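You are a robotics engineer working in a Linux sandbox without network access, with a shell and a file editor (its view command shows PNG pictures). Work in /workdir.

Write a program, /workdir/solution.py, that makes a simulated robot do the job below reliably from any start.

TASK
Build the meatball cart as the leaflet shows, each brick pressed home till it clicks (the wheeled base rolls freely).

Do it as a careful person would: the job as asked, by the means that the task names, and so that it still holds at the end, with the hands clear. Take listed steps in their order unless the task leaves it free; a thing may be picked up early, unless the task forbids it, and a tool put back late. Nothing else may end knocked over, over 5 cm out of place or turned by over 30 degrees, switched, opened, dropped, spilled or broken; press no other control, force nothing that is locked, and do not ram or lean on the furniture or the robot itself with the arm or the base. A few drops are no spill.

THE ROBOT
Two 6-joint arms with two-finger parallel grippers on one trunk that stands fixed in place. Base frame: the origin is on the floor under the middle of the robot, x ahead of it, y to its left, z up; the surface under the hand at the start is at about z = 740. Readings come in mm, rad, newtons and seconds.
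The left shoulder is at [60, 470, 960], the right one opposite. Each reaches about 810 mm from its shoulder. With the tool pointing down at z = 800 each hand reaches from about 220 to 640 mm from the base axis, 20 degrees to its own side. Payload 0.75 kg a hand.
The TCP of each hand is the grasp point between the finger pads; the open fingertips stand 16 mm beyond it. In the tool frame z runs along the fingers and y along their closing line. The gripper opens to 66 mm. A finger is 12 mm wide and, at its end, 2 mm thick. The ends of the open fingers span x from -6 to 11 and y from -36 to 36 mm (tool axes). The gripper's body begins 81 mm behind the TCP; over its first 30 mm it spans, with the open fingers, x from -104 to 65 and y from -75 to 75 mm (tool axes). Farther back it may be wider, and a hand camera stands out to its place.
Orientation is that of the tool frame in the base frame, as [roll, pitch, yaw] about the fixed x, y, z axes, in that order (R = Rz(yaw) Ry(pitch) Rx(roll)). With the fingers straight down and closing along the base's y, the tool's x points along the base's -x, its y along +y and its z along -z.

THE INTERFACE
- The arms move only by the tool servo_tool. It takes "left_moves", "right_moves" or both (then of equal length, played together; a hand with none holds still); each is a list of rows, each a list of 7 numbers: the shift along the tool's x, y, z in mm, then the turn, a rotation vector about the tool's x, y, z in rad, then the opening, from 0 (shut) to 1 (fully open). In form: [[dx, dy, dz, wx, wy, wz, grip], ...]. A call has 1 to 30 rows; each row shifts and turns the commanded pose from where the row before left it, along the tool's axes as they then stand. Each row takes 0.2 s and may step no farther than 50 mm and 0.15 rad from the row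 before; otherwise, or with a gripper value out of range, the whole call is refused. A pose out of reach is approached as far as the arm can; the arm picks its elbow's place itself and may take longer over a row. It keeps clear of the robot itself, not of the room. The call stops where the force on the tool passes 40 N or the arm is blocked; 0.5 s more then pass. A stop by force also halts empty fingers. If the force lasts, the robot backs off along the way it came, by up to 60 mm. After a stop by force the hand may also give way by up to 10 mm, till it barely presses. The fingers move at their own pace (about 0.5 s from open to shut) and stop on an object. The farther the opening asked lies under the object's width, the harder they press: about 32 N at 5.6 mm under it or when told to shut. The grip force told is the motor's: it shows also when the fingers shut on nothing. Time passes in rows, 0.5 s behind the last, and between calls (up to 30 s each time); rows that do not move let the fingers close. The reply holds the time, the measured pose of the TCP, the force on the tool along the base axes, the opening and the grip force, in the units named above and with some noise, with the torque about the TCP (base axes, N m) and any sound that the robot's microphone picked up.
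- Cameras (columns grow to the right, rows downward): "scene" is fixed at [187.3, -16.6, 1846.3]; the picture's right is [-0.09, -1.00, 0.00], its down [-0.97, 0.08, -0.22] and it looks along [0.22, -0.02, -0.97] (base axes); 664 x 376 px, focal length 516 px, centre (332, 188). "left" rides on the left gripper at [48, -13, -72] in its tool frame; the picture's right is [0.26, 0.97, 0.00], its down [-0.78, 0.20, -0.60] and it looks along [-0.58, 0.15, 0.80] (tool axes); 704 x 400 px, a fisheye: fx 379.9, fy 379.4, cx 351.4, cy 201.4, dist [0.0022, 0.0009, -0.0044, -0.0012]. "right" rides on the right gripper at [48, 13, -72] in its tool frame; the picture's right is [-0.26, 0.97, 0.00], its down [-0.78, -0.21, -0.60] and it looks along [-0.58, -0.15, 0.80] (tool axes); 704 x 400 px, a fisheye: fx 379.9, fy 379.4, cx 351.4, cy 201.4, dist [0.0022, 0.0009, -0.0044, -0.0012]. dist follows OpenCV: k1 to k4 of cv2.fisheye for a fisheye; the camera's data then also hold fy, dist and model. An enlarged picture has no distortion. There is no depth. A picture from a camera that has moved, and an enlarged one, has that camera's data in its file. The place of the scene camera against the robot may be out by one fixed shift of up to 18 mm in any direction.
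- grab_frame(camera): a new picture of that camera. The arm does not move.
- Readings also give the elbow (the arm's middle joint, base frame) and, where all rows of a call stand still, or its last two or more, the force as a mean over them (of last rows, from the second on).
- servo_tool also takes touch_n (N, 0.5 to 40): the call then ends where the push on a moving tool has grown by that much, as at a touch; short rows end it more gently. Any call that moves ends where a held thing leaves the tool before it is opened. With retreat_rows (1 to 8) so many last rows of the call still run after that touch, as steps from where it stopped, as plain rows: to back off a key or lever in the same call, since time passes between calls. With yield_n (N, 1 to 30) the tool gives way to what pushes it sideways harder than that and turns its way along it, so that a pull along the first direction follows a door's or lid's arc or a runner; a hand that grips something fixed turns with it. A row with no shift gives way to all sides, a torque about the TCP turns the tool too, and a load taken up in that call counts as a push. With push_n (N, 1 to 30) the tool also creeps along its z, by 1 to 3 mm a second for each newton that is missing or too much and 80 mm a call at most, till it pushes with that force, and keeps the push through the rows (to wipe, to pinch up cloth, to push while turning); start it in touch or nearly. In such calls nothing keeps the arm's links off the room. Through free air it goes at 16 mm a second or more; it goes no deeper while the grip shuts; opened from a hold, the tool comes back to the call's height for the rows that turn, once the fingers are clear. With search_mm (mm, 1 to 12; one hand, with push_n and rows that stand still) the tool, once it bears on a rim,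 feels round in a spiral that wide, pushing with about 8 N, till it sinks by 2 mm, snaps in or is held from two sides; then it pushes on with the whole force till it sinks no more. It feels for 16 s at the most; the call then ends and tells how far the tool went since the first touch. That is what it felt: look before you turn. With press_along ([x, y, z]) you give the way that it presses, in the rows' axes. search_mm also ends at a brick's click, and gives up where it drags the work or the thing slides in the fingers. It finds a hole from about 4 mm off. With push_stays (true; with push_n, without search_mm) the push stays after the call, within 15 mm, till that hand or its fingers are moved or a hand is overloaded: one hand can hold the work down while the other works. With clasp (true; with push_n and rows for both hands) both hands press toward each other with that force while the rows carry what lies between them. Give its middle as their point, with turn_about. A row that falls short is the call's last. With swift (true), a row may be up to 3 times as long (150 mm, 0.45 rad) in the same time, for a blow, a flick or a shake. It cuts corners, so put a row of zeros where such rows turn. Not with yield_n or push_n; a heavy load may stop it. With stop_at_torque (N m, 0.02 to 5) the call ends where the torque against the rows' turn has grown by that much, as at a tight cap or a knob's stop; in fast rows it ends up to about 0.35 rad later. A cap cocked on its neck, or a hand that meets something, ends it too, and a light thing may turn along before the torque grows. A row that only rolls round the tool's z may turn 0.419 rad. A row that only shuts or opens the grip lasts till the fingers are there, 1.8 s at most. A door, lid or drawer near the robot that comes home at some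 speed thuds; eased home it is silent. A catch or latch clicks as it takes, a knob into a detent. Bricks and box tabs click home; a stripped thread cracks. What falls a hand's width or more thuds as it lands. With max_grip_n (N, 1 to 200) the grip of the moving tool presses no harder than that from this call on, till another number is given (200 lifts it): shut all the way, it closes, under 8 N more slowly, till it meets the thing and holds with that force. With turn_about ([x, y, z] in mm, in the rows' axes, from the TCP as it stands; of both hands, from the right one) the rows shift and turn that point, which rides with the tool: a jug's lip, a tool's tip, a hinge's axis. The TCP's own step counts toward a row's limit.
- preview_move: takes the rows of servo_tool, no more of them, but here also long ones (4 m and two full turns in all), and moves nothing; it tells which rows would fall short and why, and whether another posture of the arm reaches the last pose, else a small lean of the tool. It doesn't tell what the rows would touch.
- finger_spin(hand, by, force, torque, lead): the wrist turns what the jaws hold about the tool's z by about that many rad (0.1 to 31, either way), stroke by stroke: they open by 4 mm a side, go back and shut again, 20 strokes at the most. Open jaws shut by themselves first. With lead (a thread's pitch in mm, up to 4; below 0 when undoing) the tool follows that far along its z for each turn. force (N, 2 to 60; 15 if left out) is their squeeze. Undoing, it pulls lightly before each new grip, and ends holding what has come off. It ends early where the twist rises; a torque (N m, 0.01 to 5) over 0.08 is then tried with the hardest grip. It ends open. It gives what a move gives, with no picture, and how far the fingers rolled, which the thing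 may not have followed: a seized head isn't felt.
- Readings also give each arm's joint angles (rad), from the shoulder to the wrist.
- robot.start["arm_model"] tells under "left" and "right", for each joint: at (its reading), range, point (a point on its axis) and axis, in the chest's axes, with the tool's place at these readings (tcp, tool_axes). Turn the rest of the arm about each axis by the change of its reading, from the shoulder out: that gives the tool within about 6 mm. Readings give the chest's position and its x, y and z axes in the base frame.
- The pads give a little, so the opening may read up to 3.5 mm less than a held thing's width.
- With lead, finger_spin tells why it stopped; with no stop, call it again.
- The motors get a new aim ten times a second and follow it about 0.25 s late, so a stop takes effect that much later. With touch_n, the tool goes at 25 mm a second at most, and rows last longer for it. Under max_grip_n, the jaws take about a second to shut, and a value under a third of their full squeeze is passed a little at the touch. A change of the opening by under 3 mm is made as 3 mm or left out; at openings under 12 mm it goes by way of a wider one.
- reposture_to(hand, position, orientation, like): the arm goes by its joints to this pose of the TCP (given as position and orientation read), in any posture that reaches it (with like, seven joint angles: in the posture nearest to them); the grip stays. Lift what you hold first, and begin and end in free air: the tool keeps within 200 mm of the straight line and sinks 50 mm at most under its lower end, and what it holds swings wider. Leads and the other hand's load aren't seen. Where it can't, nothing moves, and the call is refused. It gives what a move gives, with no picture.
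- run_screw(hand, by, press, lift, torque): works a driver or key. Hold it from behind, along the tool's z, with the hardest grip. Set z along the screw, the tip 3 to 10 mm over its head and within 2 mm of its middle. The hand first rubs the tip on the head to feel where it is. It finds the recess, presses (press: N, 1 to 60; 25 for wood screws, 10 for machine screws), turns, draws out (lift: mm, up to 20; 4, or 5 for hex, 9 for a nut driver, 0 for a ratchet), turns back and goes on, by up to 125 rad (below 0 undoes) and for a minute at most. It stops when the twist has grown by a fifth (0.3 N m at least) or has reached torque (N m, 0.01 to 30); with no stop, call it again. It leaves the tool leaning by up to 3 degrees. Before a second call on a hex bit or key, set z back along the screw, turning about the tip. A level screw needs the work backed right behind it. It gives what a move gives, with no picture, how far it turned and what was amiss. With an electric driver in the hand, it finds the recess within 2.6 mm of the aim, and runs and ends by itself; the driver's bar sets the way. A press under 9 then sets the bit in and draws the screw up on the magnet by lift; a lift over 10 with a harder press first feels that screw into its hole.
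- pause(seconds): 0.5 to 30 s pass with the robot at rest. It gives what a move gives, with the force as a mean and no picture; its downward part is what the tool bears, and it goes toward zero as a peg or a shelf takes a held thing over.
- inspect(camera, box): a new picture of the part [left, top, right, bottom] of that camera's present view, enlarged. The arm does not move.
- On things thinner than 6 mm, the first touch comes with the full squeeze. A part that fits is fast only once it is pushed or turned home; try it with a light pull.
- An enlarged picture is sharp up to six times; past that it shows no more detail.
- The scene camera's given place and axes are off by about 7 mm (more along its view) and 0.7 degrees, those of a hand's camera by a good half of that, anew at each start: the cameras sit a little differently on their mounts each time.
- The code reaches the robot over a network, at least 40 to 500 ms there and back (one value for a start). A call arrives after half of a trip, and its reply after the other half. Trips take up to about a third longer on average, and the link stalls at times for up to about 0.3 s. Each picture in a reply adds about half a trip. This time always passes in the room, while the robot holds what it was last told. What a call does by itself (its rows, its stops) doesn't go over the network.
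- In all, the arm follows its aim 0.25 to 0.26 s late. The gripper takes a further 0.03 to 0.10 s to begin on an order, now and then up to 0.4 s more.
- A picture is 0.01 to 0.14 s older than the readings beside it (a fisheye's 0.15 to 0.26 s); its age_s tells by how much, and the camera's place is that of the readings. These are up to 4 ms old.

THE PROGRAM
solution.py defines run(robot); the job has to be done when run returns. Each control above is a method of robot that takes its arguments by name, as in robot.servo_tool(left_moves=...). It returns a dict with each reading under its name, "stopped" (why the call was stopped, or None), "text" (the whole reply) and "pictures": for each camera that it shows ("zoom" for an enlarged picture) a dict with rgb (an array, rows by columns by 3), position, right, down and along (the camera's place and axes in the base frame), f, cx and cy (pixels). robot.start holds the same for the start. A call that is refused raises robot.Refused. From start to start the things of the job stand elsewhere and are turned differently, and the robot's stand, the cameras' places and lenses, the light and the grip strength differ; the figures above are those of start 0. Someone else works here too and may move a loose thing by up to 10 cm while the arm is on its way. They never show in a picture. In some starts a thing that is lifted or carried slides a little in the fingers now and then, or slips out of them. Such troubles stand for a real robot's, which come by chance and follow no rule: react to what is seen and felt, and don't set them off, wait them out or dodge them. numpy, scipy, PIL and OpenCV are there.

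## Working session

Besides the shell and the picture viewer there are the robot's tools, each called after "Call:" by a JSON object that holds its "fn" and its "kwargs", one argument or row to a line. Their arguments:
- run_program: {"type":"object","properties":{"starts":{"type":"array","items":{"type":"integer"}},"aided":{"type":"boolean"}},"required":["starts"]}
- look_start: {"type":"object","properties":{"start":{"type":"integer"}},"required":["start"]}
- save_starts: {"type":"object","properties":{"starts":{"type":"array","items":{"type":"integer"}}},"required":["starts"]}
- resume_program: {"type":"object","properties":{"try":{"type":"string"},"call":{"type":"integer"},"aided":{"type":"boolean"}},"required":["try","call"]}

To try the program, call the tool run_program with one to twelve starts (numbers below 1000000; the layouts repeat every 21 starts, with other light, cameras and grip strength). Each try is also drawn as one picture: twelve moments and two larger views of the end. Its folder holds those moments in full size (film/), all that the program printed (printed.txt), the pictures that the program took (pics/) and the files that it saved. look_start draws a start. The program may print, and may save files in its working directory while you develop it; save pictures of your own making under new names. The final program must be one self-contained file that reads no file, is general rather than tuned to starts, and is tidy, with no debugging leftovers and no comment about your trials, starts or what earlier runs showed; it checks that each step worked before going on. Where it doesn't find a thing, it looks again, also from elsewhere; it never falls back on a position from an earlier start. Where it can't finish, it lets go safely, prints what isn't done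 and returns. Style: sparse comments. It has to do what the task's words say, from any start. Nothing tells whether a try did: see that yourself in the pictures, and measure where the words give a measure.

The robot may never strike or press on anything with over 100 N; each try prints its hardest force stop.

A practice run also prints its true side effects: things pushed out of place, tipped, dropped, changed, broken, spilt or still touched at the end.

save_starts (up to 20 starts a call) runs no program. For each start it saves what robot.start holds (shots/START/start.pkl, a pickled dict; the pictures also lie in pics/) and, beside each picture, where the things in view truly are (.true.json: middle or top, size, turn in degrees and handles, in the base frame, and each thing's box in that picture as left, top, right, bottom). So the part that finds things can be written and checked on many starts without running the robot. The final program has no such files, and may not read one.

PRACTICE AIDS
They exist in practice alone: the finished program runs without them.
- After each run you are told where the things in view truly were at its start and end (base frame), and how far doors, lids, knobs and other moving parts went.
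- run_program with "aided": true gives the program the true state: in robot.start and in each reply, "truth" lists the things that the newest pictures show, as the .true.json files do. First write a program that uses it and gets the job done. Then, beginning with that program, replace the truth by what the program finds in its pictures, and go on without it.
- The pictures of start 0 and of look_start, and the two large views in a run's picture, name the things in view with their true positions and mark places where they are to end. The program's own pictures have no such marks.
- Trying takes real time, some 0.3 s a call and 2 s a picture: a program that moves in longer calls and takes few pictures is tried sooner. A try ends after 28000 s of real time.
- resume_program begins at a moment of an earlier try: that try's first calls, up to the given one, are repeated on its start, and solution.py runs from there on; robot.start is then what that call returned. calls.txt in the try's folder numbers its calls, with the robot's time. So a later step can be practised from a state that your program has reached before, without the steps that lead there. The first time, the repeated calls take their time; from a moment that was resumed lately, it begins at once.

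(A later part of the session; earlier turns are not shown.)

```bash
cd /workdir && cat src/3_vision.py
```

```text
# ---------------------------------------------------------------- fitting shapes to pictures

WEIGHT = np.array([1.0, 1.0, 0.35, 0.35])
CONTRAST = 0.022


class Picture:
    """An enlarged, undistorted picture; T is the camera's pose as the robot reads it."""

    def __init__(self, data):
        self.rgb = np.ascontiguousarray(data["rgb"], np.uint8)
        self.f, self.centre = data["f"], np.array([data["cx"], data["cy"]]) - 0.5
        self.size = np.array(self.rgb.shape[1::-1])
        u, _, v = np.linalg.svd(np.column_stack([data["right"], data["down"], data["along"]]))
        self.T = pose(u @ v, data["position"])

    def project(self, points):
        return points[..., :2] / np.maximum(points[..., 2:], 1.0) * self.f + self.centre

    def rays(self, pixels):
        xy = (np.asarray(pixels, float) - self.centre) / self.f
        return np.concatenate([xy, np.ones_like(xy[..., :1])], -1)

    def inside(self, pixels, margin=0):
        return ((pixels > margin) & (pixels < self.size - 1 - margin)).all(-1)

    @functools.lru_cache(maxsize=3)
    def slopes(self, blur):
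        """Gradients of the colours along columns and rows, as a share of the brightness nearby."""
        image = cv2.GaussianBlur(self.rgb.astype(np.float32), (0, 0), blur)
        level = cv2.blur(cv2.dilate(image, np.ones((9, 9))), (3, 3)) + 15
        return [cv2.Sobel(image, -1, *d, scale=blur / 8) / level for d in ((1, 0), (0, 1))]

    def response(self, pixels, normals, holes, blur):
        """Edge strength across the normals; a stud's hole counts only if it is dark inside."""
        where = np.ascontiguousarray(pixels, np.float32)
        gx, gy = (cv2.remap(g, where, None, cv2.INTER_LINEAR) for g in self.slopes(blur))
        n = normals.astype(np.float32)
        across = gx * n[..., :1] + gy * n[..., 1:]
        along = gy * n[..., :1] - gx * n[..., 1:]
        size = np.sqrt(np.einsum("...i,...i", across, across) / 3)
        stray = np.sqrt(np.einsum("...i,...i", along, along) / 3)
        return np.maximum(size - 0.7 * stray, 0) * np.where(holes & (across @ np.ones(3, np.float32) < 0), 0, 1)


def edge_normals(points, tangents):
    d = tangents[..., :2] * points[..., 2:] - points[..., :2] * tangents[..., 2:]
    return unit(np.stack([-d[..., 1], d[..., 0]], -1))


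def visible_edges(pic, shape, T, blockers=()):
    """Edge samples of a shape at pose T (camera frame) that nothing covers."""
    points, tangents, kinds = shape.edges(inv(T)[:3, 3])
    cam = apply(T, points)
    keep = (cam[:, 2] > 20) & pic.inside(pic.project(cam), 3)
    keep &= np.linalg.norm(np.cross(unit(cam), tangents @ T[:3, :3].T), axis=1) > 0.15
    for other, at in blockers:
        back = inv(at)
        keep[keep] = ~other.hides(back[:3, 3], apply(back, cam[keep]), 0.6)
    return points[keep], tangents[keep], kinds[keep]


def score_poses(pic, edges, poses, blur):
    """How well the edge samples meet the picture's edges, for each of many poses."""
    pick = np.flatnonzero(edges[2] <= HOLE)
    pick = pick[np.unique(np.linspace(0, len(pick) - 1, 130).astype(int))]
    points, tangents, kinds = (a[pick] for a in edges)
    scores = []
    for chunk in np.array_split(np.asarray(poses, np.float32), len(poses) // 1500 + 1):
        turn = chunk[:, :3, :3].transpose(0, 2, 1)
        cam = points.astype(np.float32) @ turn + chunk[:, None, :3, 3]
        r = pic.response(pic.project(cam), edge_normals(cam, tangents.astype(np.float32) @ turn), kinds == HOLE, blur)
        scores.append((r / (r + 2 * CONTRAST)).mean(1))
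    return np.concatenate(scores)


class Fit:
    """A pose in the camera's frame, the share and number of edge samples that it meets, and its covariance."""

    def __init__(self, T, support=0.0, count=0, samples=0, cover=np.eye(6) * 1e4):
        self.T, self.support, self.count, self.samples, self.cover = T, support, count, samples, cover


def refine(pic, shape, T, blockers, prior, doubt):
    """Moves the shape onto the edges nearby. doubt is the covariance of the prior pose, in the shape's axes."""
    stiff = np.linalg.inv(doubt)
    for reach in (2.0, 1.3, 0.8, 0.5):
        if reach in (2.0, 0.8):
            points, tangents, kinds = visible_edges(pic, shape, T, blockers)
        if len(points) < 12:
            return Fit(T)
        cam = apply(T, points)
        scale = pic.f / np.median(cam[:, 2])
        width = max(2.5, reach * scale)
        steps = np.linspace(-width, width, 2 * int(min(width * 1.5, 14)) + 1)
        pixels, normals = pic.project(cam), edge_normals(cam, tangents @ T[:3, :3].T)
        r = pic.response(pixels[:, None] + normals[:, None] * steps[:, None], normals[:, None],
                         (kinds == HOLE)[:, None], 1.6 if width > 8 else 1.0)
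        low, mid, high = r[:, :-2], r[:, 1:-1], r[:, 2:]
        strength = np.where((mid > low) & (mid >= high), mid ** 2 / (mid ** 2 + CONTRAST ** 2), 0)
        peak = ((high - low) / (4 * mid - 2 * low - 2 * high + 1e-9)).clip(-1, 1)
        offsets = steps[1:-1] + (steps[1] - steps[0]) * peak
        rank = strength * np.sqrt(mid)
        rows = np.arange(len(points))
        for soft in (0.7, 0.5, 0.35, 0.25):
            tolerance = max(0.8, soft * width)
            cam = apply(T, points)
            miss = offsets - ((pic.project(cam) - pixels) * normals).sum(1)[:, None]
            best = (rank / (1 + (miss / tolerance) ** 2)).argmax(1)
            miss, sure = miss[rows, best], strength[rows, best]
            weight = WEIGHT[kinds] * sure / (1 + (miss / tolerance) ** 2) ** 2 / 4
            lever = np.c_[normals, -(normals * cam[:, :2]).sum(1) / cam[:, 2]] * (pic.f / cam[:, 2:]) @ T[:3, :3]
            A = np.c_[lever, np.cross(points, lever)]
            H = A.T @ (A * weight[:, None]) + stiff
            T = T @ from_twist(np.linalg.solve(H, A.T @ (weight * miss) - stiff @ twist(inv(prior) @ T)))
    main = kinds <= HOLE
    met = (sure * (np.abs(miss) < max(1.0, 0.25 * scale)))[main].sum()
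    refine.detail = points, kinds, miss, sure, lever  # dbg
    return Fit(T, met / max(main.sum(), 1), met, len(points), np.linalg.inv(H))


def pose_grid(shifts, turns):
    poses = np.array([pose(rot(turn)) for turn in turns])[:, None].repeat(len(shifts), 1)
    poses[..., :3, 3] = shifts
    return poses.reshape(-1, 4, 4)


def search(pic, shape, T, poses, blockers, doubt, tries=2):
    """Refines the best few of many poses near T."""
    edges = visible_edges(pic, shape, T, blockers)
    if (edges[2] <= HOLE).sum() < 20:
        return Fit(T)
    scores = score_poses(pic, edges, poses, 3.0 if pic.f / np.linalg.norm(T[:3, 3]) > 2.6 else 1.6)
    fits = []
    for _ in range(tries):
        start = poses[scores.argmax()]
        fits.append(refine(pic, shape, start, blockers, start, doubt))
        scores[np.linalg.norm((poses - start)[:, :3, [0, 3]] * (15, 1), axis=(1, 2)) < 3] = 0
    return max(fits, key=lambda fit: fit.support)


def spread(*sigmas):
    return np.diag(np.square(sigmas, dtype=float))
```

```bash
cd /workdir && cat src/4_find.py
```

```text
# ---------------------------------------------------------------- finding parts on the table

TABLE = 740.0
SHRINK = 2

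# Ranges of log(R/G), log(B/G) and log G, taken against the table's wood.
COLOURS = {
    "wood": ((-0.13, 0.24), (-0.24, 0.17), (-1.1, 0.4)),
    "yellow": ((-0.08, 0.42), (-9, -0.26), (-1.4, 0.6)),
    "green": ((-9, -0.17), (-9, 0.1), (-1.4, 0.7)),
    "orange": ((0.26, 1.15), (-9, 0.05), (-1.5, 0.4)),
    "red": ((0.3, 9), (-0.3, 0.8), (-3.5, 0.2)),
    "brown": ((0.05, 0.9), (-0.5, 0.5), (-3.5, -0.7)),
    "blue": ((-9, -0.05), (0.68, 9), (-3.5, 0.5)),
    "white": ((-0.42, 0.02), (0.17, 0.75), (-0.55, 9)),
    "grey": ((-0.42, 0.02), (0.17, 0.75), (-1.4, 0.3)),
    "dark": ((-0.42, 0.1), (0.1, 0.8), (-9, -0.4)),
}


def swell(mask, by):
    disc = cv2.getStructuringElement(cv2.MORPH_ELLIPSE, (2 * abs(by) + 1,) * 2)
    return (cv2.dilate if by > 0 else cv2.erode)(mask.astype(np.uint8), disc) > 0


def blobs(mask):
    count, labels = cv2.connectedComponents(mask.astype(np.uint8))
    return (labels == n for n in range(1, count))


def share(mask, within):
    return mask[within].mean() if within.any() else 0.0


def silhouette(pic, solids, T):
    """The shrunken picture's pixels that convex solids cover."""
    mask = np.zeros(pic.size[::-1] // SHRINK, np.uint8)
    for corners in solids:
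        cam = apply(T, corners)
        if cam[:, 2].min() > -20 and cam[:, 2].max() > 20:
            pixels = ((pic.project(cam) + 0.5) / SHRINK - 0.5).clip(-1500, 1500)
            cv2.fillConvexPoly(mask, cv2.convexHull((pixels * 16).astype(np.int32)), 1, shift=4)
    return mask > 0


class View:
    """A picture sorted into colours, with its camera's true pose; slack is the doubt about that, in rad."""

    def __init__(self, pic, camera, slack, blockers):
        self.pic, self.camera, self.slack, self.blockers = pic, camera, slack, blockers
        self.covered = np.zeros(pic.size[::-1] // SHRINK, bool)
        for shape, T in blockers:
            self.covered |= swell(silhouette(pic, shape.solids(), T), 3)
        self.taken = np.zeros_like(self.covered)
        rgb = cv2.resize(pic.rgb, pic.size // SHRINK, interpolation=cv2.INTER_AREA).astype(np.float32) + 8
        r, g, b = rgb.transpose(2, 0, 1)
        rough = (g > 0.72 * r) & (g < 0.95 * r) & (b > 0.35 * r) & (b < 0.68 * r) & (r > 110) & ~self.covered
        logs = np.log(rgb / (np.median(rgb[rough], 0) if rough.mean() > 0.03 else (200, 160, 104)))
        self.tones = np.stack([logs[..., 0] - logs[..., 1], logs[..., 2] - logs[..., 1], logs[..., 1]], -1)
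        self.colour = {name: ~self.covered & (cv2.inRange(self.tones, *np.array(box, float).T.copy()) > 0)
                       for name, box in COLOURS.items()}
        self.colour["any"] = ~self.covered & ~self.colour["wood"]
        busy = cv2.blur(np.abs(logs[..., 1] - cv2.GaussianBlur(logs[..., 1], (0, 0), 1.5)), (5, 5))
        self.wood = self.colour["wood"] & (busy < 0.045)

    def mask_out(self, mask):
        self.covered |= mask
        for pixels in (self.wood, *self.colour.values()):
            pixels &= ~mask

    def on_plane(self, cells, z):
        """Where the rays through pixels of the shrunken picture meet a level plane."""
        rays = self.pic.rays((np.asarray(cells) + 0.5) * SHRINK - 0.5) @ self.camera[:3, :3].T
        return self.camera[:3, 3] + rays * ((z - self.camera[2, 3]) / np.minimum(rays[..., 2], -0.05))[..., None]

    def ground(self):
        return self.on_plane(np.indices(self.covered.shape)[::-1].transpose(1, 2, 0), TABLE)

    def cover(self, kind, W):
        return silhouette(self.pic, kind.bulk, inv(self.camera) @ W)

    def hiding(self, parts):
        return self.blockers + [(part.kind.shape, inv(self.camera) @ part.pose) for part in parts]

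    def guesses(self, kind, blob, taken):
        """Poses on the table whose outline suits a blob of colour, the best first."""
        cells = np.argwhere(blob)[:, ::-1]
        middle = self.on_plane(cells.mean(0), TABLE + kind.height / 2)
        evidence = np.where(self.covered | taken, 0, np.where(self.wood, -0.7, self.colour[kind.colour]))
        evidence, found = evidence.astype(np.float32), []
        steps = 1 if kind.form == "round" else int(kind.period * np.hypot(*kind.half) / 5)
        for yaw in np.arange(steps) * kind.period / steps:
            inner = self.cover(kind, flat(*middle[:2], TABLE, yaw))
            if not 0.3 * inner.sum() < len(cells) < 12 * inner.sum():
                return []
            x, y, w, h = cv2.boundingRect(swell(inner, 4).astype(np.uint8))
            inner = inner[y:y + h, x:x + w]
            stamp = np.where(inner, 1.0, np.where(swell(inner, 1), 0, np.where(swell(inner, 4), -0.25, 0)))
            (x0, y0), (x1, y1) = cells.min(0) - (w // 2, h // 2), cells.max(0) + (w // 2, h // 2)
            field = cv2.copyMakeBorder(evidence, h, h + 1, w, w + 1, cv2.BORDER_CONSTANT)
            field = field[y0 + h:y1 + h + 2, x0 + w:x1 + w + 2]
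            score = cv2.matchTemplate(field, (stamp / inner.sum()).astype(np.float32), cv2.TM_CCORR)
            _, best, _, at = cv2.minMaxLoc(score)
            place = self.on_plane(cells.mean(0) + at + (x0 - x, y0 - y), TABLE + kind.height / 2)
            found.append((best, flat(*place[:2], TABLE, yaw)))
        found.sort(key=lambda f: -f[0])
        return [W for score, W in found[:4] if score > max(0.45, found[0][0] - 0.12)]

    def fit(self, kind, W, span, turns, taken, tries=1, others=()):
        """Searches round a pose on the table for a part's edges, and judges the fit by its colours too."""
        T = inv(self.camera) @ W
        towards = inv(T)[:3, 3] - EZ * kind.height
        grid = np.arange(-span, span + 0.1, 1.5)
        depths = (-self.slack, 0, self.slack) if self.slack > 0.015 else (0,)
        poses = T @ pose_grid([(x, y, 0) + towards * z for x in grid for y in grid for z in depths], np.outer(turns, EZ))
        lift = np.linalg.norm(towards) * self.slack + 0.5
        doubt = spread(9, 9, lift, self.slack, self.slack, 0.15)
        fit = search(self.pic, kind.shape, T, poses, self.hiding(others), doubt, tries)
        fit.kind, fit.pose, fit.mask = kind, self.camera @ fit.T, silhouette(self.pic, kind.bulk, fit.T)
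        clear = ~self.covered & ~taken
        inside, ring = swell(fit.mask, -1) & clear, swell(fit.mask, 5) & ~swell(fit.mask, 2) & clear
        fit.share = fit.samples / max(len(kind.shape.edges(inv(fit.T)[:3, 3])[0]), 1)
        spill = 0 if kind.colour == "any" else share(self.colour[kind.colour], ring)
        fit.match = (min(1, 0.4 + share(self.colour[kind.colour], inside)) * min(1, 1.3 - spill)
                     * np.exp(-((fit.pose[2, 3] - TABLE) / (3 * lift + 8)) ** 2))
        fit.quality = fit.support * fit.match * min(1, 0.3 + fit.share)
        if kind.colour in ("white", "grey") and inside.any():
            light = np.tanh(5 * np.percentile(self.tones[inside, 2], 70))
            fit.quality *= 0.85 + 0.15 * (light if kind.colour == "white" else -light)
        return fit

    def detect(self, kinds):
        """The parts that stand upright on the table, apart from those already taken."""
        found = []
        for colour in dict.fromkeys(kind.colour for kind in kinds):
            for blob in blobs(swell(swell(swell(self.colour[colour] & ~self.taken, 1), -3), 2)):
                near = swell(blob, 6) & ~swell(blob, 2) & ~self.covered
                taken = self.taken
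                while (blob & ~taken).sum() > 40 and share(self.colour["wood"], near) > 0.25:
                    fits = [self.fit(kind, W, 3.0, kind.turns, taken) for kind in kinds if kind.colour == colour
                            for W in self.guesses(kind, blob & ~taken, taken)]
                    fits = [fit for fit in fits if fit.quality > 0.42 and (fit.mask & blob & ~taken).sum() > 30]
                    if not fits:
                        break
                    found += fits
                    taken = taken | swell(max(fits, key=merit).mask, 2)
        kept = []
        for fit in sorted(found, key=merit, reverse=True):
            fit.votes = {}
            first = next((other for other in kept if share(other.mask, fit.mask) > 0.4), fit)
            if first is fit:
                kept.append(fit)
            if share(fit.mask, first.mask) > 0.6:
                first.votes.setdefault(fit.kind, fit.quality ** 2)
        return kept

    def fit_freely(self, kind, W, others):
        """Fits a part that may lie any way up, and on other parts."""
        T, grid = inv(self.camera) @ W, np.arange(-4.5, 4.6, 1.5)
        poses = inv(self.camera) @ pose_grid(list(itertools.product(grid, grid, (-3, 0, 3))), [EZ * 0]) @ W
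        fit = search(self.pic, kind.shape.lying(W), T, poses, self.hiding(others), spread(3, 3, 3, 0.12, 0.12, 0.12))
        fit.kind, fit.pose, fit.mask = kind, self.camera @ fit.T, silhouette(self.pic, kind.bulk, fit.T)
        body = apply(fit.pose, np.vstack([kind.sole + EZ * z for z in (0.5, min(3.8, kind.height), kind.height * (kind is not SLOPE))]))
        sunk = max([TABLE - body[:, 2].min()] + [-block_gaps(body, part.blocks).min() for part in others])
        inside, ring = swell(fit.mask, -1) & ~self.covered, swell(fit.mask, 5) & ~swell(fit.mask, 2) & ~self.covered
        fit.match = min(1, 0.2 + share(self.colour[kind.colour], inside)) * min(1, 1.3 - share(self.colour[kind.colour], ring & ~self.taken))
        fit.quality = fit.support * fit.match * min(1, fit.count / 35) * np.clip(2.5 - sunk / 2, 0, 1)
        return fit

    def seek(self, kind, middle, others):
        """Searches round a point for a part that has fallen, trying every way in which it could have come to rest."""
        steps = np.arange(-125, 125.1, 1.25)
        field = np.stack(np.meshgrid(steps + middle[0], steps + middle[1], [0.0], indexing="ij"), -1).reshape(-1, 3)
        floor = np.full(len(field), TABLE)
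        for block in [block for part in others for block in part.blocks if block[3] > STUD_R]:
            floor = np.where(block_gaps(field, block[None])[:, 0] < 0, np.maximum(floor, block[6] + STUD_H / 2), floor)
        field, floor = (field + np.outer(floor, EZ)).reshape(len(steps), -1, 3), floor.reshape(len(steps), -1)
        leans = np.array(list(itertools.product(np.arange(-5, 6) * 0.15, repeat=2)))
        tilts = np.array([pose(rot(unit(np.array([b, -a, 0])) * np.arctan(np.hypot(a, b)))) for a, b in leans])
        own = swell(self.colour[kind.colour], 2) & ~self.covered
        starts, spots = [], field[::2, ::2].reshape(-1, 3)
        for rest in [np.eye(4), kind.resting(DOWN), *kind.sides()]:
            size = apply(rest, kind.corners).max(0)
            sole = np.array(list(itertools.product(*(np.linspace(-h, h, int(h / 5) + 2) for h in size[:2] - 1.5), [0])))
            pixels = self.pic.project(apply(inv(self.camera), spots + EZ * size[2] * 0.7))
            column, row = (pixels // SHRINK).astype(int).clip(0, np.array(own.shape[::-1]) - 1).T
            here = spots[own[row, column] & self.pic.inside(pixels)] * (1, 1, 0)
            period = kind.period if abs(rest[2, 2]) > 0.5 else 2 * np.pi
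            for yaw in np.arange(0, period, 3 / np.hypot(*size[:2])) if len(here) else ():
                feet = apply(flat(0, 0, 0, yaw), sole)
                cells = np.round(((here[:, None] + feet)[..., :2] - field[0, 0, :2]) / 1.25).astype(int).clip(0, len(steps) - 1)
                heights = (floor[cells[..., 0], cells[..., 1]][:, None].astype(np.float32) - (leans @ feet[:, :2].T).astype(np.float32)).max(2)
                poses = tilts[(heights + 3 * np.hypot(*leans.T)).argmin(1)] @ flat(0, 0, 0, yaw) @ rest
                poses[:, :3, 3] += here + np.outer(heights.min(1), EZ)
                like = flat(*np.median(here, 0)[:2], TABLE + 20, yaw) @ rest
                points, tangents, kinds = kind.shape.lying(like).edges(apply(inv(like), self.camera[:3, 3]))
                scores = score_poses(self.pic, (points, tangents, kinds), inv(self.camera) @ poses, 3.0)
                starts += [(scores[n] * (kinds <= HOLE).sum() ** 0.15, poses[n]) for n in np.argsort(-scores)[:1]]
        starts.sort(key=lambda start: -start[0])
        return max((self.fit_freely(kind, W, others) for _, W in starts[:30]), key=merit, default=None)


def merit(fit):
    return fit.quality * fit.count ** 0.25
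```

```bash
cd /workdir && cat src/5_arm.py src/6_hand.py
```

```text
# ---------------------------------------------------------------- the arms

OPEN = 66.0
TIPS = shift(4.5, 0, 14.5)
DOWN = rot(EY * np.pi)
REACH, STRETCH = 584.0, 600.0
STAND_FRONT, STAND_TOP = 182.0, 837.0  # the robot keeps its hands out of this corner

# What the readings may be off by: the arm's stand, its joints, its tool, and what changes with the posture.
ERRORS = np.array([3, 3, 3, 0.004, 0.004, 0.001, 0.015, 0.015, 0.02, 0.05, 0.05, 0.05,
                   2, 2, 2, 0.008, 0.008, 0.008, 0.6, 0.6, 0.8, 0.002, 0.002, 0.002])


def finger_outline(opening, side, depth, across=2):
    """Points round a finger at some depth behind its tip, in the frame of the fingertips."""
    return [(x, side * (opening / 2 + y), -depth) for x in np.linspace(5 + 0.183 * depth, -5 - 0.371 * depth, across)
            for y in (0.102 * depth, 1.7 + 0.4625 * depth)]


def finger_shape(opening):
    shape = Shape()
    for side in (-1, 1):
        c = np.array(finger_outline(opening, side, 0) + finger_outline(opening, side, 76))
        shape.add_hull(c)
        for a, b, part in ((0, 2, 1), (0, 2, 1), (2, 6, 0.52), (1, 5, 0.28)):
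            shape.add_line(c[a], c[a] + (c[b] - c[a]) * part)
    return shape


@functools.cache
def hand_points(opening):
    """Points on the fingers and on the gripper's rail, camera and housing."""
    points = [p for side in (-1, 1) for depth in (*range(0, 20, 2), 21, 24, 28, 32, 37, 43, 52, 64, 76)
              for p in finger_outline(opening, side, depth, 4)]
    for x0, x1, y, z0, z1 in ((-35, 26, opening / 2 + 30, -66, -85), (-42, 26, 76, -96, -135),
                              (38, 62, 28, -82, -116), (-126, -42, 26, -110, -162)):
        grid = [np.linspace(a, b, int((b - a) / 20) + 2) for a, b in ((x0, x1), (-y, y))]
        points += [*itertools.product(*grid, [z0]), *box_corners(x0, x1, -y, y, z1, z1)[::2]]
    return np.array(points)


class Arm:
    """Kinematics in six angles: azimuth, shoulder, elbow, forearm roll, wrist pitch, tool roll."""

    def __init__(self, model, chest):
        shoulder, elbow, wrist = (np.array(model["point"][i]) for i in (1, 3, 5))
        self.shoulder = shoulder + chest
        self.lengths = [np.linalg.norm(b - a) for a, b in
                        ((shoulder, elbow), (elbow, wrist), (wrist, np.array(model["tcp"])))]
        self.correct(np.zeros(len(ERRORS)))

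    def correct(self, errors):
        self.errors = errors
        self.stand = shift(*self.shoulder) @ from_twist(errors[:6]) @ shift(*-self.shoulder)
        self.tool = TIPS @ from_twist(errors[12:18] + errors[18:])

    def chain(self, q):
        """The tool's pose, and each joint's axis and place."""
        R, p, axes, places = np.eye(3), self.shoulder, [], []
        for angle, axis, length in zip(q, (EZ, EY, EY, EZ, EY, EZ), (0, *self.lengths[:2], 0, self.lengths[2], 0)):
            axes.append(R @ axis)
            places.append(p)
            R = R @ rot(axis * angle)
            p = p + R[:, 2] * length
        return pose(R, p), np.array(axes), np.array(places)

    def wrist(self, T):
        return T[:3, 3] - self.lengths[2] * T[:3, 2] - self.shoulder

    def angles(self, T):
        w, (a, b, _) = self.wrist(T), self.lengths
        bend = np.arccos(np.clip((w @ w - a * a - b * b) / (2 * a * b), -1, 1))
        lean = np.arctan2(np.hypot(w[0], w[1]), w[2]) - np.arctan2(b * np.sin(bend), a + b * np.cos(bend))
        azimuth = np.arctan2(w[1], w[0])
        M = (rot(EZ * azimuth) @ rot(EY * (lean + bend))).T @ T[:3, :3]
        return np.array([azimuth, lean, bend, np.arctan2(M[1, 2], M[0, 2]),
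                         np.arccos(np.clip(M[2, 2], -1, 1)), np.arctan2(M[2, 1], -M[2, 0])])

    def tips(self, q):
        """Where the fingertips truly are at these readings."""
        return self.stand @ self.chain(q + self.errors[6:12])[0] @ self.tool

    def joints(self, X):
        return self.angles(inv(self.stand) @ X @ inv(self.tool)) - self.errors[6:12]

    def levers(self, q, point):
        """How a point that rides on the hand shifts and turns with each of the errors."""
        T, axes, places = self.chain(q + self.errors[6:12])
        tips = T @ self.tool

        def turns(about, through):
            return np.c_[np.cross(about, point - through), about]

        def free(R, origin):
            return np.vstack([np.c_[R.T, np.zeros((3, 3))], turns(R.T, origin)])

        tool = free(tips[:3, :3], tips[:3, 3])
        return np.vstack([free(np.eye(3), self.shoulder), turns(axes, places), tool, tool]).T

    def extent(self, X):
        return np.linalg.norm(self.wrist(inv(self.stand) @ X @ inv(self.tool)))

    def meets_stand(self, X):
        if X[0, 3] > 330:
            return False
        points = apply(self.chain(self.joints(X) + SAG)[0] @ TIPS, hand_points(OPEN))
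        return ((points[:, 0] < STAND_FRONT) & (points[:, 2] < STAND_TOP)).any()

    def reaches(self, X, reach=REACH):
        if not 165 < self.extent(X) < reach or self.meets_stand(X):
            return False
        q = self.joints(X)
        return abs(q[0]) < 1.9 and q[1] < 1.36 and abs(q[3]) < 1.4 and 0.25 < q[4] < 2.1 and abs(q[5]) < 2.9

    def polar(self, X):
        """Azimuth, radius and height of the fingertips, their tilt and their roll: for smooth travel."""
        d = X[:3, 3] - self.shoulder
        azimuth = np.arctan2(d[1], d[0])
        R = rot(-EZ * azimuth) @ X[:3, :3]
        tilt = unit(np.cross(-EZ, R[:, 2])) * np.arccos(np.clip(-R[2, 2], -1, 1))
        roll = self.joints(X)[5]
        roll += wrap(yaw_of((rot(tilt) @ DOWN).T @ R) - roll)
        return np.array([azimuth, np.hypot(d[0], d[1]), X[2, 3], tilt[0], tilt[1], roll])

    def from_polar(self, v):
        turn = rot(EZ * v[0])
        return pose(turn @ rot((v[3], v[4], 0)) @ DOWN @ rot(EZ * v[5]), self.shoulder * (1, 1, 0) + turn @ (v[1], 0, v[2]))


# ---------------------------------------------------------------- moving a hand

# How far the aim of each joint leads its reading at rest, and by how much friction widens that.
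SAG = np.array([0, -16, -11.5, 0, 4, 0]) * 1e-3
FRICTION = np.array([2.7, 12, 8, 2.5, 5, 2.5]) * 1e-3
# How far the aims of shoulder and elbow have to lead for each N mm of load.
GIVE = np.array([0, 1 / 230, 1 / 200, 0, 0, 0]) * 1e-3
JOINTS, PITCHING = np.arange(6), np.array([0, 1, 1, 0, 1, 0])


class Trouble(Exception):
    """Something went otherwise than planned; the step is taken up again."""


def rows_needed(A, B, step, turn):
    gap = gap_between(A, B)
    return max(np.linalg.norm(gap[:3]) / step, np.linalg.norm(gap[3:]) / turn)


def eased(curve, step):
    """Poses along a curve that start and end gently, at most step mm apart."""
    probes = [curve(t) for t in np.linspace(0, 1, 7)]
    n = int(np.ceil(6 * max(rows_needed(A, B, step, 0.13) for A, B in zip(probes, probes[1:])))) + 2
    pace = np.minimum(np.minimum(np.arange(n) + 1.5, np.arange(n)[::-1] + 0.6), 2.4)
    return [curve(t) for t in np.cumsum(pace) / pace.sum()]


class Hand:
    def __init__(self, robot, side):
        self.robot, self.side, self.reply = robot, side, robot.start
        self.outward = 1 if side == "left" else -1
        self.arm = Arm(robot.start["arm_model"][side], np.array(robot.start["chest position"]))
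        self.leads = np.array([SAG - FRICTION, SAG + FRICTION])
        self.aim, self.grip, self.adrift = self.q, self.opening, True
        self.goal, self.trim = self.q, SAG  # the joint angles last gone for, and the lead that their aim had
        self.mounts = []
        self.fingers = None  # the fingertips in the camera's frame
        self.load, self.hold = None, None  # the kind of part held, and its pose in the fingertips' frame
        self.grasp, self.gripped = None, None  # how it was taken, and its pose after the last slide
        self.clicks = 0  # less the pops of bricks that came loose again

    @property
    def read(self):
        turn = Rotation.from_euler("xyz", self.reply[self.side + "_orientation"])
        return pose(turn.as_matrix(), self.reply[self.side + "_position"])

    @property
    def q(self):
        return self.arm.angles(self.read)

    @property
    def tips(self):
        return self.arm.tips(self.q)

    @property
    def opening(self):
        return self.reply[self.side + "_opening"]

    @property
    def force(self):
        return np.array(self.reply[self.side + "_contact_force"])

    def ask(self, call, **arguments):
        try:
            reply = getattr(self.robot, call)(**arguments)
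        except self.robot.Refused as refusal:
            self.aim, self.adrift = self.q, True
            raise Trouble(refusal) from refusal
        heard = str(reply.get("heard"))
        self.clicks += heard.count("click") - heard.count("pop")
        return reply

    def play(self, aims):
        """Sends the hand through joint aims, one row each where the rows allow it."""
        rows, here = [], self.arm.chain(self.aim)[0]
        for aim in aims:
            n = int(rows_needed(here, self.arm.chain(aim)[0], 48, 0.143)) + 1
            for q in np.linspace(self.aim, aim, n + (n > 1) + 1)[1:]:
                there = self.arm.chain(q)[0]
                rows.append([*twist(inv(here) @ there).tolist(), float(np.clip(self.grip / OPEN, 0, 1))])
                here = there
            self.aim = aim
        for first in range(0, len(rows), 30):
            self.reply = self.ask("servo_tool", **{self.side + "_moves": rows[first:first + 30]})
            trace("step", self.side, self.aim, self.q, self.tips, self.force, self.opening)  # dbg
            slipped = self.load and self.grip == 0 and not self.holding
            if self.reply["stopped"] or slipped and first + 30 < len(rows):
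                self.aim, self.adrift = self.q, True
                raise Trouble(self.reply["stopped"] or "the grip is lost")
        if np.abs(self.aim - self.q).max() > 0.15:
            self.aim, self.adrift = self.q, True
            raise Trouble("the arm does not follow")
        if rows and slipped:
            raise Trouble("the grip is lost")

    def anchor(self):
        """Makes the commanded pose known again; needs free air."""
        T = self.arm.chain(self.q + SAG)[0]
        self.reply = self.ask(
            "reposture_to", hand=self.side, position=T[:3, 3].tolist(), like=list(self.reply[self.side + "_joint angles"]),
            orientation=Rotation.from_matrix(T[:3, :3]).as_euler("xyz").tolist())
        self.aim, self.adrift = self.arm.angles(T), False

    def follow(self, path, still=0):
        """Takes the fingertips through poses, each joint's aim leading it by what its friction takes."""
        qs = np.array([self.q] + [self.arm.joints(X) for X in path])
        lead, aims, run = (self.aim - qs[0]).clip(*self.leads), [], np.zeros(6)
        for q, change in zip(qs[1:], np.diff(qs, axis=0)):
            run = np.where(run * change < 0, 0, run) + change
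            lead = np.where(np.abs(run) > 0.002, self.leads[(run > 0).astype(int), JOINTS], lead)
            aims.append(q + lead)
        self.goal, self.trim = qs[-1], lead
        self.play(aims + aims[-1:] * still)
        trace("lead", self.side, self.q, run, lead, self.aim - self.q, gap_between(self.tips, path[-1]), still)  # dbg
        learned = (np.abs(run) > 0.02) * 0.4 * (self.aim - self.q - lead).clip(-0.008, 0.008)
        self.leads[(run > 0).astype(int), JOINTS] += learned * (not self.adrift)
        self.leads = np.sort(self.leads, axis=0)

    def glide(self, X, step=12.0, still=0):
        start = self.tips
        self.follow(eased(lambda t: between(start, X, t), step), still)

    def sink(self, X, rise=0.0, slant=0.0):
        """Comes down on a pose in one sweep, with the lead learned so far; may first rise to start afresh."""
        start, self.goal, aims = self.goal, self.arm.joints(X), []
        if rise:
            start = self.arm.joints(shift(*rise * (EZ + slant)) @ X)
            band = np.diff(self.leads, axis=0)[0] * np.sign(start - self.goal) * PITCHING
            aims = [start + self.trim + band] * 3 + [start + self.trim]
        rows = int(np.linalg.norm((self.arm.tips(start) - X)[:3, 3]) / 3.5) + 1
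        self.play([*aims, *np.linspace(start, self.goal, rows + 1)[1:] + self.trim, self.goal + self.trim])

    def retrim(self, gain, X):
        self.trim = self.trim + gain * (self.arm.joints(X) - self.q)

    def settle(self, X, near, at=np.eye(4), hops=6, rise=10.0, slant=0.0):
        """Hops onto a pose until a frame on the hand is near it, axis by axis (mm). Tells if the way was free."""
        for n in range(hops):
            self.sink(X, rise, slant)
            if self.force[2] > 12 and self.tips[2, 3] > X[2, 3] + 1.5:
                note("  bump", gap_between(X, self.tips)[:3], self.force)  # dbg
                return False
            self.retrim(max(0.8 - 0.3 * n, 0.3), X)
            miss = inv(X @ at) @ self.tips @ at
            if (np.abs(miss[:3, 3]) < np.array(near) * (1 + n / hops)).all() and abs(yaw_of(miss)) < 0.008:
                break
        trace("settled", n, miss[:3, 3])  # dbg
        return True

    def lean(self, newtons):
        """Presses down by about that much more; a stop by force just ends it."""
        levers = self.arm.levers(self.q, self.tips[:3, 3])[2, 6:12]
        with contextlib.suppress(Trouble):
            self.play([self.aim - levers * GIVE * newtons * part for part in (0.5, 1)])

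    def bear(self, force, floor):
        """Pushes down harder and harder, till something clicks, the force is reached or the fingertips are too low."""
        clicks = self.clicks
        for _ in range(12):
            spare = min(force - self.force[2], 37 - np.linalg.norm(self.force))
            if self.clicks > clicks or spare < 1 or self.tips[2, 3] < floor or self.reply["stopped"]:
                break
            self.lean(min(spare, 6))

        self.grip = opening
        self.play([self.aim])

    def picture(self):
        pic = Picture(self.ask("inspect", camera=self.side, box=[150, 0, 550, 400])["pictures"]["zoom"])
        self.mounts.append(twist(inv(self.read) @ pic.T))
        pic.q = self.arm.angles(pic.T @ inv(from_twist(np.median(self.mounts, 0))))
        pic.opening = self.opening
        pic.call = trace("call")  # dbg
        return pic

    def inspect(self):
        """A picture, from which the hold on the load is brought up to date."""
        pic = self.picture()
        if self.load and not (self.holding and self.refit(pic)):
            raise Trouble(f"the {self.load.name} is not seen in the fingers")
        return pic

    def find_fingers(self, pics):
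        """Learns from the fingers' outline how the camera sits on the hand."""
        shape, grid = finger_shape(pics[0].opening), np.arange(-13.5, 13.6, 1.5)
        shape.planes = []
        told = inv(from_twist(np.median(self.mounts, 0))) @ TIPS
        poses, doubt = told @ pose_grid(list(itertools.product(grid, repeat=3)), [EZ * 0]), spread(9, 9, 9, *[0.01] * 3)
        best = max((search(pic, shape, told, poses, (), doubt, 4) for pic in pics[:3]), key=lambda fit: fit.support)
        fits = [refine(pic, shape, best.T, (), told, doubt) for pic in pics]
        fits = sorted(fits, key=lambda fit: -fit.support)[:4]
        self.fingers = told @ from_twist(np.mean([twist(inv(told) @ fit.T) for fit in fits], 0))
        note("fingers", self.side, [round(f.support, 2) for f in fits], twist(inv(told) @ self.fingers)[:3], np.std([f.T[:3, 3] for f in fits], 0))  # dbg

    def relax(self):
        self.play([self.q + self.leads.mean(0)])

    def close_on(self, kind, W, grasp):
        """Shuts the fingers on a part at pose W; the pads centre and square it."""
        off = twist(inv(W @ grasp.pose) @ self.tips) * (1, 0, 1, 0, 1, grasp.spins)
        self.set_grip(0.0)
        self.grasp = grasp
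        if not self.holding:
            raise Trouble(f"the fingers shut to {self.opening} mm on the {kind.name}")
        self.load = kind
        self.hold = self.gripped = inv(grasp.pose @ from_twist(off))

    @property
    def holding(self):
        return self.grip == 0 and -4.5 < self.opening - self.grasp.width < 1.5

    def refit(self, pic):
        """Measures how the load sits between the fingers, where it may have slid. Tells if it was seen."""
        shape, blockers = self.load.shape, [(finger_shape(pic.opening), self.fingers)]
        axes, spin = both_axes(self.hold[:3, :3]), 0.06 if self.grasp.spins else 0.015
        T = self.fingers @ self.gripped
        fit = refine(pic, shape, T, blockers, T, axes.T @ spread(1.0, 0.5, 0.5, 0.015, 0.015, spin) @ axes)
        slides = [(x, 0, z) for x in np.arange(-9, 9.1, 1.5) for z in np.arange(-6, 12.1, 1.5)]
        poses = self.fingers @ pose_grid(slides, np.outer(np.arange(-6, 7) * 0.06, EY)) @ self.gripped
        slid = search(pic, shape, T, poses, blockers, axes.T @ spread(3, 0.5, 3, 0.015, 0.1, spin) @ axes, 3)
        note("  held", round(fit.support, 2), round(fit.count), twist(inv(self.fingers) @ fit.T @ inv(self.gripped)) * DEG, "| slid", round(slid.support, 2), twist(inv(self.fingers) @ slid.T @ inv(self.gripped)) * DEG if slid.support > fit.support + 0.04 else "")  # dbg
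        if slid.support > max(0.5, fit.support + 0.1):
            note("  SLID", twist(inv(self.fingers) @ slid.T @ inv(self.gripped)) * DEG)  # dbg
            fit, self.gripped = slid, inv(self.fingers) @ slid.T
        trace("held", pic.call, self.load.name, fit.T, fit.support)  # dbg
        if fit.support > 0.35:
            self.hold = inv(self.fingers) @ fit.T
        return fit.support > 0.35

    def blockers(self, pic):
        held = [(self.load.shape, self.fingers @ self.hold)] if self.load else []
        return [(finger_shape(pic.opening), self.fingers)] + held

    def outline(self, opening=None):
        """Points on the hand and its load, in the fingertips' frame."""
        points = hand_points(round(self.opening if opening is None else opening, 1))
        return np.vstack([points, apply(self.hold, np.vstack([self.load.sole, self.load.bulk[0]]))]) if self.load else points
```

```bash
cd /workdir && cat src/7_scene.py
```

```text
# ---------------------------------------------------------------- what is where

CELL, CORNER, CELLS = 5.0, np.array([0.0, -1000.0]), (240, 400)
LEAFLET_WIDTH, LEAFLET_HEIGHT, LEAFLET_LEAN = 420.0, 275.0, 0.38


def cells_of(points):
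    index = ((np.asarray(points)[..., :2] - CORNER) // CELL).astype(int).clip(0, np.array(CELLS) - 1)
    return index[..., 0], index[..., 1]


def nearest_turn(W, like, period):
    """W, turned by its part's symmetry so that it is most like another pose."""
    turn = yaw_of(inv(W) @ like)
    return W @ flat(0, 0, 0, turn - wrap(turn, period))


def level(W):
    return flat(W[0, 3], W[1, 3], TABLE, yaw_of(W))


def settled(kind, W, eye=None):
    """A pose put right by what is known of the table; its error lies along the way from the eye."""
    gap = apply(W, kind.corners)[:, 2].min() - TABLE
    if gap < 5:
        ray = EZ if eye is None else W[:3, 3] - eye
        W = shift(*-gap * ray / ray[2]) @ W
    return level(W) if gap < 5 and tilt_of(W) < 0.12 else W


class Part:
    def __init__(self, kind, W):
        self.kind, self.pose, self.votes = kind, W, {}
        self.misses = []  # the hand's poses at which taking it failed

    @property
    def astray(self):
        """Whether it lies otherwise than upright on the table."""
        return self.pose[2, 3] > TABLE + 0.01 or self.pose[2, 2] < 0.9999

    @property
    def blocks(self):
        if not self.astray:
            return placed_blocks(self.kind.blocks, self.pose)
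        points = apply(self.pose, self.kind.corners)
        middle, size, degrees = cv2.minAreaRect(points[:, :2].astype(np.float32))
        return np.array([(*middle, np.radians(degrees), size[0] / 2, size[1] / 2, 0, points[:, 2].max())])


class Scene:
    """The table, the leaflet and the loose parts. One Kalman filter holds the parts' poses and both arms' errors."""

    def __init__(self, hands):
        self.hands, self.parts = hands, []
        self.stock = list(STOCK)  # what ought to stand on the table
        self.last_seen = {}
        self.cover = spread(*ERRORS, *ERRORS)
        self.postures = [np.zeros(6) for _ in hands]
        self.inset = None  # how far each cell lies inside the table's edge
        self.leaflet, self.leaflet_half = None, 0.0

    def slot(self, owner):
        if isinstance(owner, Hand):
            return self.hands.index(owner) * len(ERRORS) + np.arange(len(ERRORS))
        return 2 * len(ERRORS) + 3 * self.parts.index(owner) + np.arange(3)

    def add(self, kind, W):
        self.parts.append(Part(kind, level(W)))
        self.cover = block_diag(self.cover, spread(40, 40, 0.5))
        return self.parts[-1]

    def remove(self, part):
        self.cover = np.delete(np.delete(self.cover, self.slot(part), 0), self.slot(part), 1)
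        self.parts.remove(part)
        self.last_seen[part.kind] = part.pose

    def loosen(self, part, mm):
        if part in self.parts:
            self.cover[self.slot(part), self.slot(part)] += np.square([mm, mm, mm / 40])

    def near(self, W, reach, without=None):
        return [part for part in self.parts if part is not without and apart(part.pose, W) < reach]

    def of_kind(self, kind):
        return [part for part in self.parts if part.kind is kind]

    def missing(self):
        return [kind for kind in dict.fromkeys(self.stock) if len(self.of_kind(kind)) < self.stock.count(kind)]

    def sensitivity(self, hand, q, point, part=None):
        H = np.zeros((6, len(self.cover)))
        H[:, self.slot(hand)] = hand.arm.levers(q, point)
        if part:
            H[[0, 1, 5], self.slot(part)] = -1
        return H

    def doubt(self, hand, q, part):
        """How far off a part may appear, in mm."""
        H = self.sensitivity(hand, q, part.pose[:3, 3], part)[:2]
        return np.sqrt(np.trace(H @ self.cover @ H.T))

    def absorb(self, hand, pic, part, fit):
        """Corrects the filter by one sighting."""
        camera = hand.arm.tips(pic.q) @ inv(hand.fingers)
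        seen = camera @ fit.T
        miss = gap_between(nearest_turn(seen, part.pose, part.kind.period), part.pose)
        miss[5] *= part.kind.nx > 1
        ray = np.r_[seen[:3, 3] - camera[:3, 3], 0, 0, 0]
        by_size = 0.3 * np.linalg.norm(ray) / (pic.f * np.hypot(*part.kind.half))
        noise = (3 * both_axes(seen[:3, :3]) @ fit.cover @ both_axes(seen[:3, :3]).T
                 + np.outer(ray, ray) * by_size ** 2 + spread(0.15, 0.15, 0.2, 0.004, 0.004, 0.002))
        H = self.sensitivity(hand, pic.q, seen[:3, 3], part)

        def surprise():
            return miss @ np.linalg.solve(H @ self.cover @ H.T + noise, miss)

        if surprise() > 25:
            self.loosen(part, 1 + np.hypot(*miss[:2]) + 40 * abs(miss[5]))
        trace("absorb", pic.call, hand.side, part.kind.name, fit.support, fit.quality, miss, surprise(), np.linalg.norm(ray))  # dbg
        gain = np.linalg.solve(H @ self.cover @ H.T + noise * max(1, surprise() / 6), H @ self.cover).T
        change = gain @ miss
        self.cover -= gain @ H @ self.cover
        self.cover = (self.cover + self.cover.T) / 2
        for each in self.hands:
            each.arm.correct(each.arm.errors + change[self.slot(each)])
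        for each in self.parts:
            x, y, turn = change[self.slot(each)]
            each.pose = pose(rot(EZ * turn) @ each.pose[:3, :3], each.pose[:3, 3] + (x, y, 0))

    def view(self, hand, pic):
        """The picture from where the filter puts its camera, with what lies off the table masked."""
        n, wobble = self.hands.index(hand), self.slot(hand)[18:]
        keep = np.exp(-np.linalg.norm(pic.q - self.postures[n]) / 0.5)
        self.postures[n] = pic.q
        self.cover[wobble] *= keep
        self.cover[:, wobble] *= keep
        self.cover[wobble, wobble] += (1 - keep ** 2) * ERRORS[18:] ** 2
        hand.arm.correct(np.r_[hand.arm.errors[:18], hand.arm.errors[18:] * keep])
        camera = hand.arm.tips(pic.q) @ inv(hand.fingers)
        H = self.sensitivity(hand, pic.q, camera[:3, 3])[2:5]
        sigma = np.sqrt(np.diag(H @ self.cover @ H.T)) / (camera[2, 3] - TABLE, 1, 1)
        view = View(pic, camera, min(0.045, 0.005 + 1.5 * sigma.max()), hand.blockers(pic))
        if self.inset is not None:
            ground = view.ground()
            view.mask_out((self.inset[cells_of(ground)] <= 0) | (self.leaflet_gaps(ground) < -3))
        return view

    def list_parts(self, hand, pic):
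        """Adds to the candidates what one picture of the survey shows."""
        view = self.view(hand, pic)
        for fit in sorted(view.detect(KINDS), key=lambda fit: (STOCK.count(fit.kind), -fit.count)):
            if view.slack > 0.025 and (fit.kind.ny == 1 or fit.quality < 0.7):
                continue
            W = hand.arm.tips(pic.q) @ inv(hand.fingers) @ fit.T
            gaps = [apart(W, part.pose) / (12 + min(40, 3 * self.doubt(hand, pic.q, part)) * (part.kind is fit.kind))
                    for part in self.parts]
            part = self.parts[np.argmin(gaps)] if min(gaps, default=1) < 1 else self.add(fit.kind, W)
            for kind, vote in fit.votes.items():
                part.votes[kind] = part.votes.get(kind, 0) + vote
            if part.kind is not fit.kind and max(part.votes, key=part.votes.get) is fit.kind:
                part.kind, part.pose = fit.kind, level(W)
                self.loosen(part, 10)
            if part.kind is fit.kind:
                self.absorb(hand, pic, part, fit)
        return view

    def take_stock(self):
        """Keeps the candidates that best make up the leaflet's parts."""
        votes = np.array([[part.votes.get(kind, 0) for kind in STOCK] for part in self.parts]).reshape(-1, len(STOCK))
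        chosen = {self.parts[a]: STOCK[b] for a, b in zip(*linear_sum_assignment(-votes)) if votes[a, b] > 0.35}
        for part in list(self.parts):
            note("  ", part.kind.name, part.pose[:2, 3].round(), round(np.degrees(yaw_of(part.pose))), {k.name[:9]: round(float(v), 1) for k, v in part.votes.items()}, "" if chosen.get(part) is part.kind else "-> " + (chosen[part].name if part in chosen else "dropped")) if chosen.get(part) is not part.kind else 0  # dbg
            if part not in chosen:
                self.remove(part)
            elif part.kind is not chosen[part]:
                part.kind = chosen[part]
                self.loosen(part, 6)

    def chart(self, views):
        """Finds the table's top and the foot of the leaflet."""
        wood, rim = np.zeros(CELLS, bool), np.zeros(CELLS, bool)
        for view in views:
            ground = view.ground()
            near = np.linalg.norm(ground - view.camera[:3, 3], axis=-1) < 800
            wood[cells_of(ground[swell(view.wood, -2) & near])] = True
            for blob in blobs(swell(swell(view.colour["white"], 2), -2)):
                if blob.sum() > 1800:
                    rim[cells_of(ground[blob & near & swell(view.wood, 5)])] = True
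        top = max(blobs(swell(swell(wood, -2), 2)), key=np.sum)
        hull = cv2.convexHull(np.argwhere(top)[:, ::-1].astype(np.int32))
        top = cv2.fillConvexPoly(np.zeros(CELLS, np.uint8), hull, 1)
        self.inset = cv2.distanceTransform(swell(top, 1).astype(np.uint8), cv2.DIST_L2, 5) * CELL
        points = (np.argwhere(rim) + 0.5) * CELL + CORNER
        points = points[points[:, 0] > 420]
        while len(points) > 20:
            lines = [(np.sum(np.abs(depths - d) < 4), yaw, d) for yaw in np.arange(-0.4, 0.41, 0.01)
                     for depths in [points @ (np.cos(yaw), np.sin(yaw))]
                     for d in [np.argmax(np.bincount((depths / 4).astype(int).clip(0))) * 4 + 2]]
            count, yaw, d = max(lines)
            if count < 20:
                break
            local = apply(inv(flat(0, 0, 0, yaw) @ shift(d)), np.c_[points, np.zeros(len(points))])
            low, high = np.percentile(local[np.abs(local[:, 0]) < 4, 1], (1, 99))
            self.leaflet = flat(0, 0, 0, yaw) @ shift(d - 3, (low + high) / 2, TABLE)
            self.leaflet_half = LEAFLET_WIDTH / 2 + abs(LEAFLET_WIDTH - high + low) / 2 + 5
            points = points[local[:, 0] < -25]

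    def learn(self, shots):
        """Calibrates the arms on the survey's pictures, then reads the pictures again."""
        for hand, pic in shots:
            self.list_parts(hand, pic)
        self.chart(self.view(hand, pic) for hand, pic in shots)
        for part in list(self.parts):
            self.remove(part)
        self.cover *= 2
        for hand, pic in shots:
            self.list_parts(hand, pic)
        self.take_stock()

    def study(self, hand, pic, focus=None, sought=None):
        """Brings the parts in a picture up to date, and may seek a fallen one. Returns their fits."""
        view, fits = self.view(hand, pic), {}
        self.loosen(focus, 1.0)
        for part in sorted(self.parts, key=lambda part: (not part.astray, part is not focus)):
            shown = view.cover(part.kind, part.pose) & ~view.covered & ~view.taken
            if shown.sum() < 60:
                continue
            others = [other for other in self.near(part.pose, 120, part) if part.astray or other.astray]
            span = 1.5 * np.clip(round(1 + 1.3 * self.doubt(hand, pic.q, part)), 2, 5)
            turns = np.array([-1.5, 0, 1.5]) / np.hypot(*part.kind.half)
            if part.astray:
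                fit = view.fit_freely(part.kind, part.pose, others)
                fit.share = 1.0
            else:
                fit = view.fit(part.kind, part.pose, span, turns, view.taken, 2, others)
            if part is focus and part.kind.form == "base" and fit.support < 0.75:
                rolled = [view.fit(part.kind, part.pose @ shift(x), 7.5, turns, view.taken, 1, others) for x in (-PITCH, PITCH)]
                fit = max(fit, *rolled, key=lambda each: each.support * each.match + 0.1 * (each is fit))
            trace("track", pic.call, part.kind, fit.T, fit.support, fit.quality, fit.count, fit.share, part is focus, view.blockers)  # dbg
            note("  weak", round(fit.support, 2), round(fit.match, 2), round(fit.count)) if part is focus and (fit.support * fit.match < 0.5 or fit.count < 35) else 0  # dbg
            if fit.quality > 0.5 or (fit.support * fit.match > 0.42 and fit.count > 25 and part is focus):
                fits[part] = fit
                view.taken |= swell(fit.mask, 2)
            elif share(view.wood, shown) > 0.7 and shown.sum() > 0.4 * fit.mask.sum() and fit.share > 0.3:
                note("gone:", part.kind.name, part.pose[:2, 3].round(), pic.call)  # dbg
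                self.remove(part)
            else:
                view.taken |= shown & (fit.share < 0.4)
        for fit in view.detect(list(dict.fromkeys(self.stock))):
            others = sorted((part for part in self.of_kind(fit.kind) if part not in fits and not part.astray),
                            key=lambda part: apart(part.pose, fit.pose))
            there = [part for part in self.parts if apart(part.pose, fit.pose) < 12]
            if others and others[0] in there:
                part = others[0]
            elif fit.quality < 0.68 or any(part in fits or part.kind in fit.votes for part in there):
                continue
            elif fit.kind in self.missing():
                part = self.add(fit.kind, fit.pose)
            elif others and apart(others[0].pose, fit.pose) < 130:
                part = others[0]
            else:
                continue
            note("MOVED", part.kind.name, round(apart(part.pose, fit.pose))) if apart(part.pose, fit.pose) > 15 else 0  # dbg
            note("found:", part.kind.name, part.pose[:2, 3].round(), "->", fit.pose[:2, 3].round(), round(fit.quality, 2), pic.call)  # dbg
            trace("track", pic.call, part.kind, fit.T, fit.support, fit.quality, fit.count, fit.share, part is focus, view.blockers)  # dbg
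            self.loosen(part, apart(part.pose, fit.pose) + 5)
            part.pose = nearest_turn(level(fit.pose), part.pose, part.kind.period)
            fits[part] = fit
        if sought in self.missing():
            middle = view.on_plane(np.array(view.taken.shape) / 2, TABLE + 20)
            fit = view.seek(sought, middle, self.near(shift(*middle), 220))
            note("FALLEN", *((round(fit.quality, 2), round(fit.count), fit.pose[:3, 3].round(), round(tilt_of(fit.pose), 2)) if fit else ()))  # dbg
            trace("track", pic.call, sought, fit.T, fit.support, fit.quality, fit.count, 1, True, view.blockers) if fit else 0  # dbg
            if fit and fit.quality > 0.55:
                part = self.add(sought, fit.pose)
                part.pose, fits[part] = fit.pose, fit
        for part, fit in sorted(fits.items(), key=lambda item: item[0].astray):
            camera = hand.arm.tips(pic.q) @ inv(hand.fingers)
            if part.astray:
                part.pose = settled(part.kind, camera @ fit.T, camera[:3, 3])
            else:
                self.absorb(hand, pic, part, fit)
        return fits

    def leaflet_gaps(self, points):
        if self.leaflet is None:
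            return np.full(np.shape(points)[:-1], 1000.0)
        x, y, z = np.moveaxis(apply(inv(self.leaflet), points), -1, 0)
        face = z * np.sin(LEAFLET_LEAN) - x * np.cos(LEAFLET_LEAN)
        return np.maximum.reduce([face, np.abs(y) - self.leaflet_half, z - LEAFLET_HEIGHT])

    def blocks(self, without=None):
        return np.vstack([np.zeros((0, 7))] + [part.blocks for part in self.parts if part is not without])

    def clearance(self, points, blocks):
        """The least distance of some points from the blocks and the leaflet, up to 25 mm."""
        gap = min(25.0, self.leaflet_gaps(points).min() - 3)
        points = points[points[:, 2] < blocks[:, 6].max(initial=0) + 25]
        if len(points):
            size = np.hypot(blocks[:, 3:4], blocks[:, 4:5]) + 25
            near = ((blocks[:, :2] + size > points[:, :2].min(0)) & (blocks[:, :2] - size < points[:, :2].max(0))).all(1)
            gap = block_gaps(points, blocks[near & (blocks[:, 6] + 25 > points[:, 2].min())]).min(initial=gap)
        return gap

    def route(self, hand, goal, margin):
        """Waypoints, in the arm's polar terms, of the lowest clear way to a pose."""
        arm, outline, blocks = hand.arm, hand.outline(), self.blocks()
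        a, b = arm.polar(hand.tips), arm.polar(goal)

        def clear(v, w):
            count = 2 + int(np.abs((v - w) * (max(v[1], w[1]), 1, 1, 130, 130, 130)).max() / 12)
            for X in map(arm.from_polar, np.linspace(v, w, count)):
                points = apply(X, outline)
                if (min(self.clearance(points, blocks), points[:, 2].min() - TABLE) < margin
                        or not 150 < arm.extent(X) < STRETCH or arm.meets_stand(X)):
                    return False
            return True

        for radius, height in itertools.product((1000, 450, 330), np.arange(min(a[2], b[2]), 1080, 10)):
            ends = [np.r_[v[:2], max(v[2], height), v[3:]] for v in (a, b)]
            way = [ends[0], *(np.r_[v[0], min(v[1], radius), v[2:]] for v in ends), ends[1]]
            if all(clear(v, w) for v, w in zip(way, way[1:])):
                return [a, *way, b]
        raise Trouble("no clear way for the " + hand.side + " hand")
```

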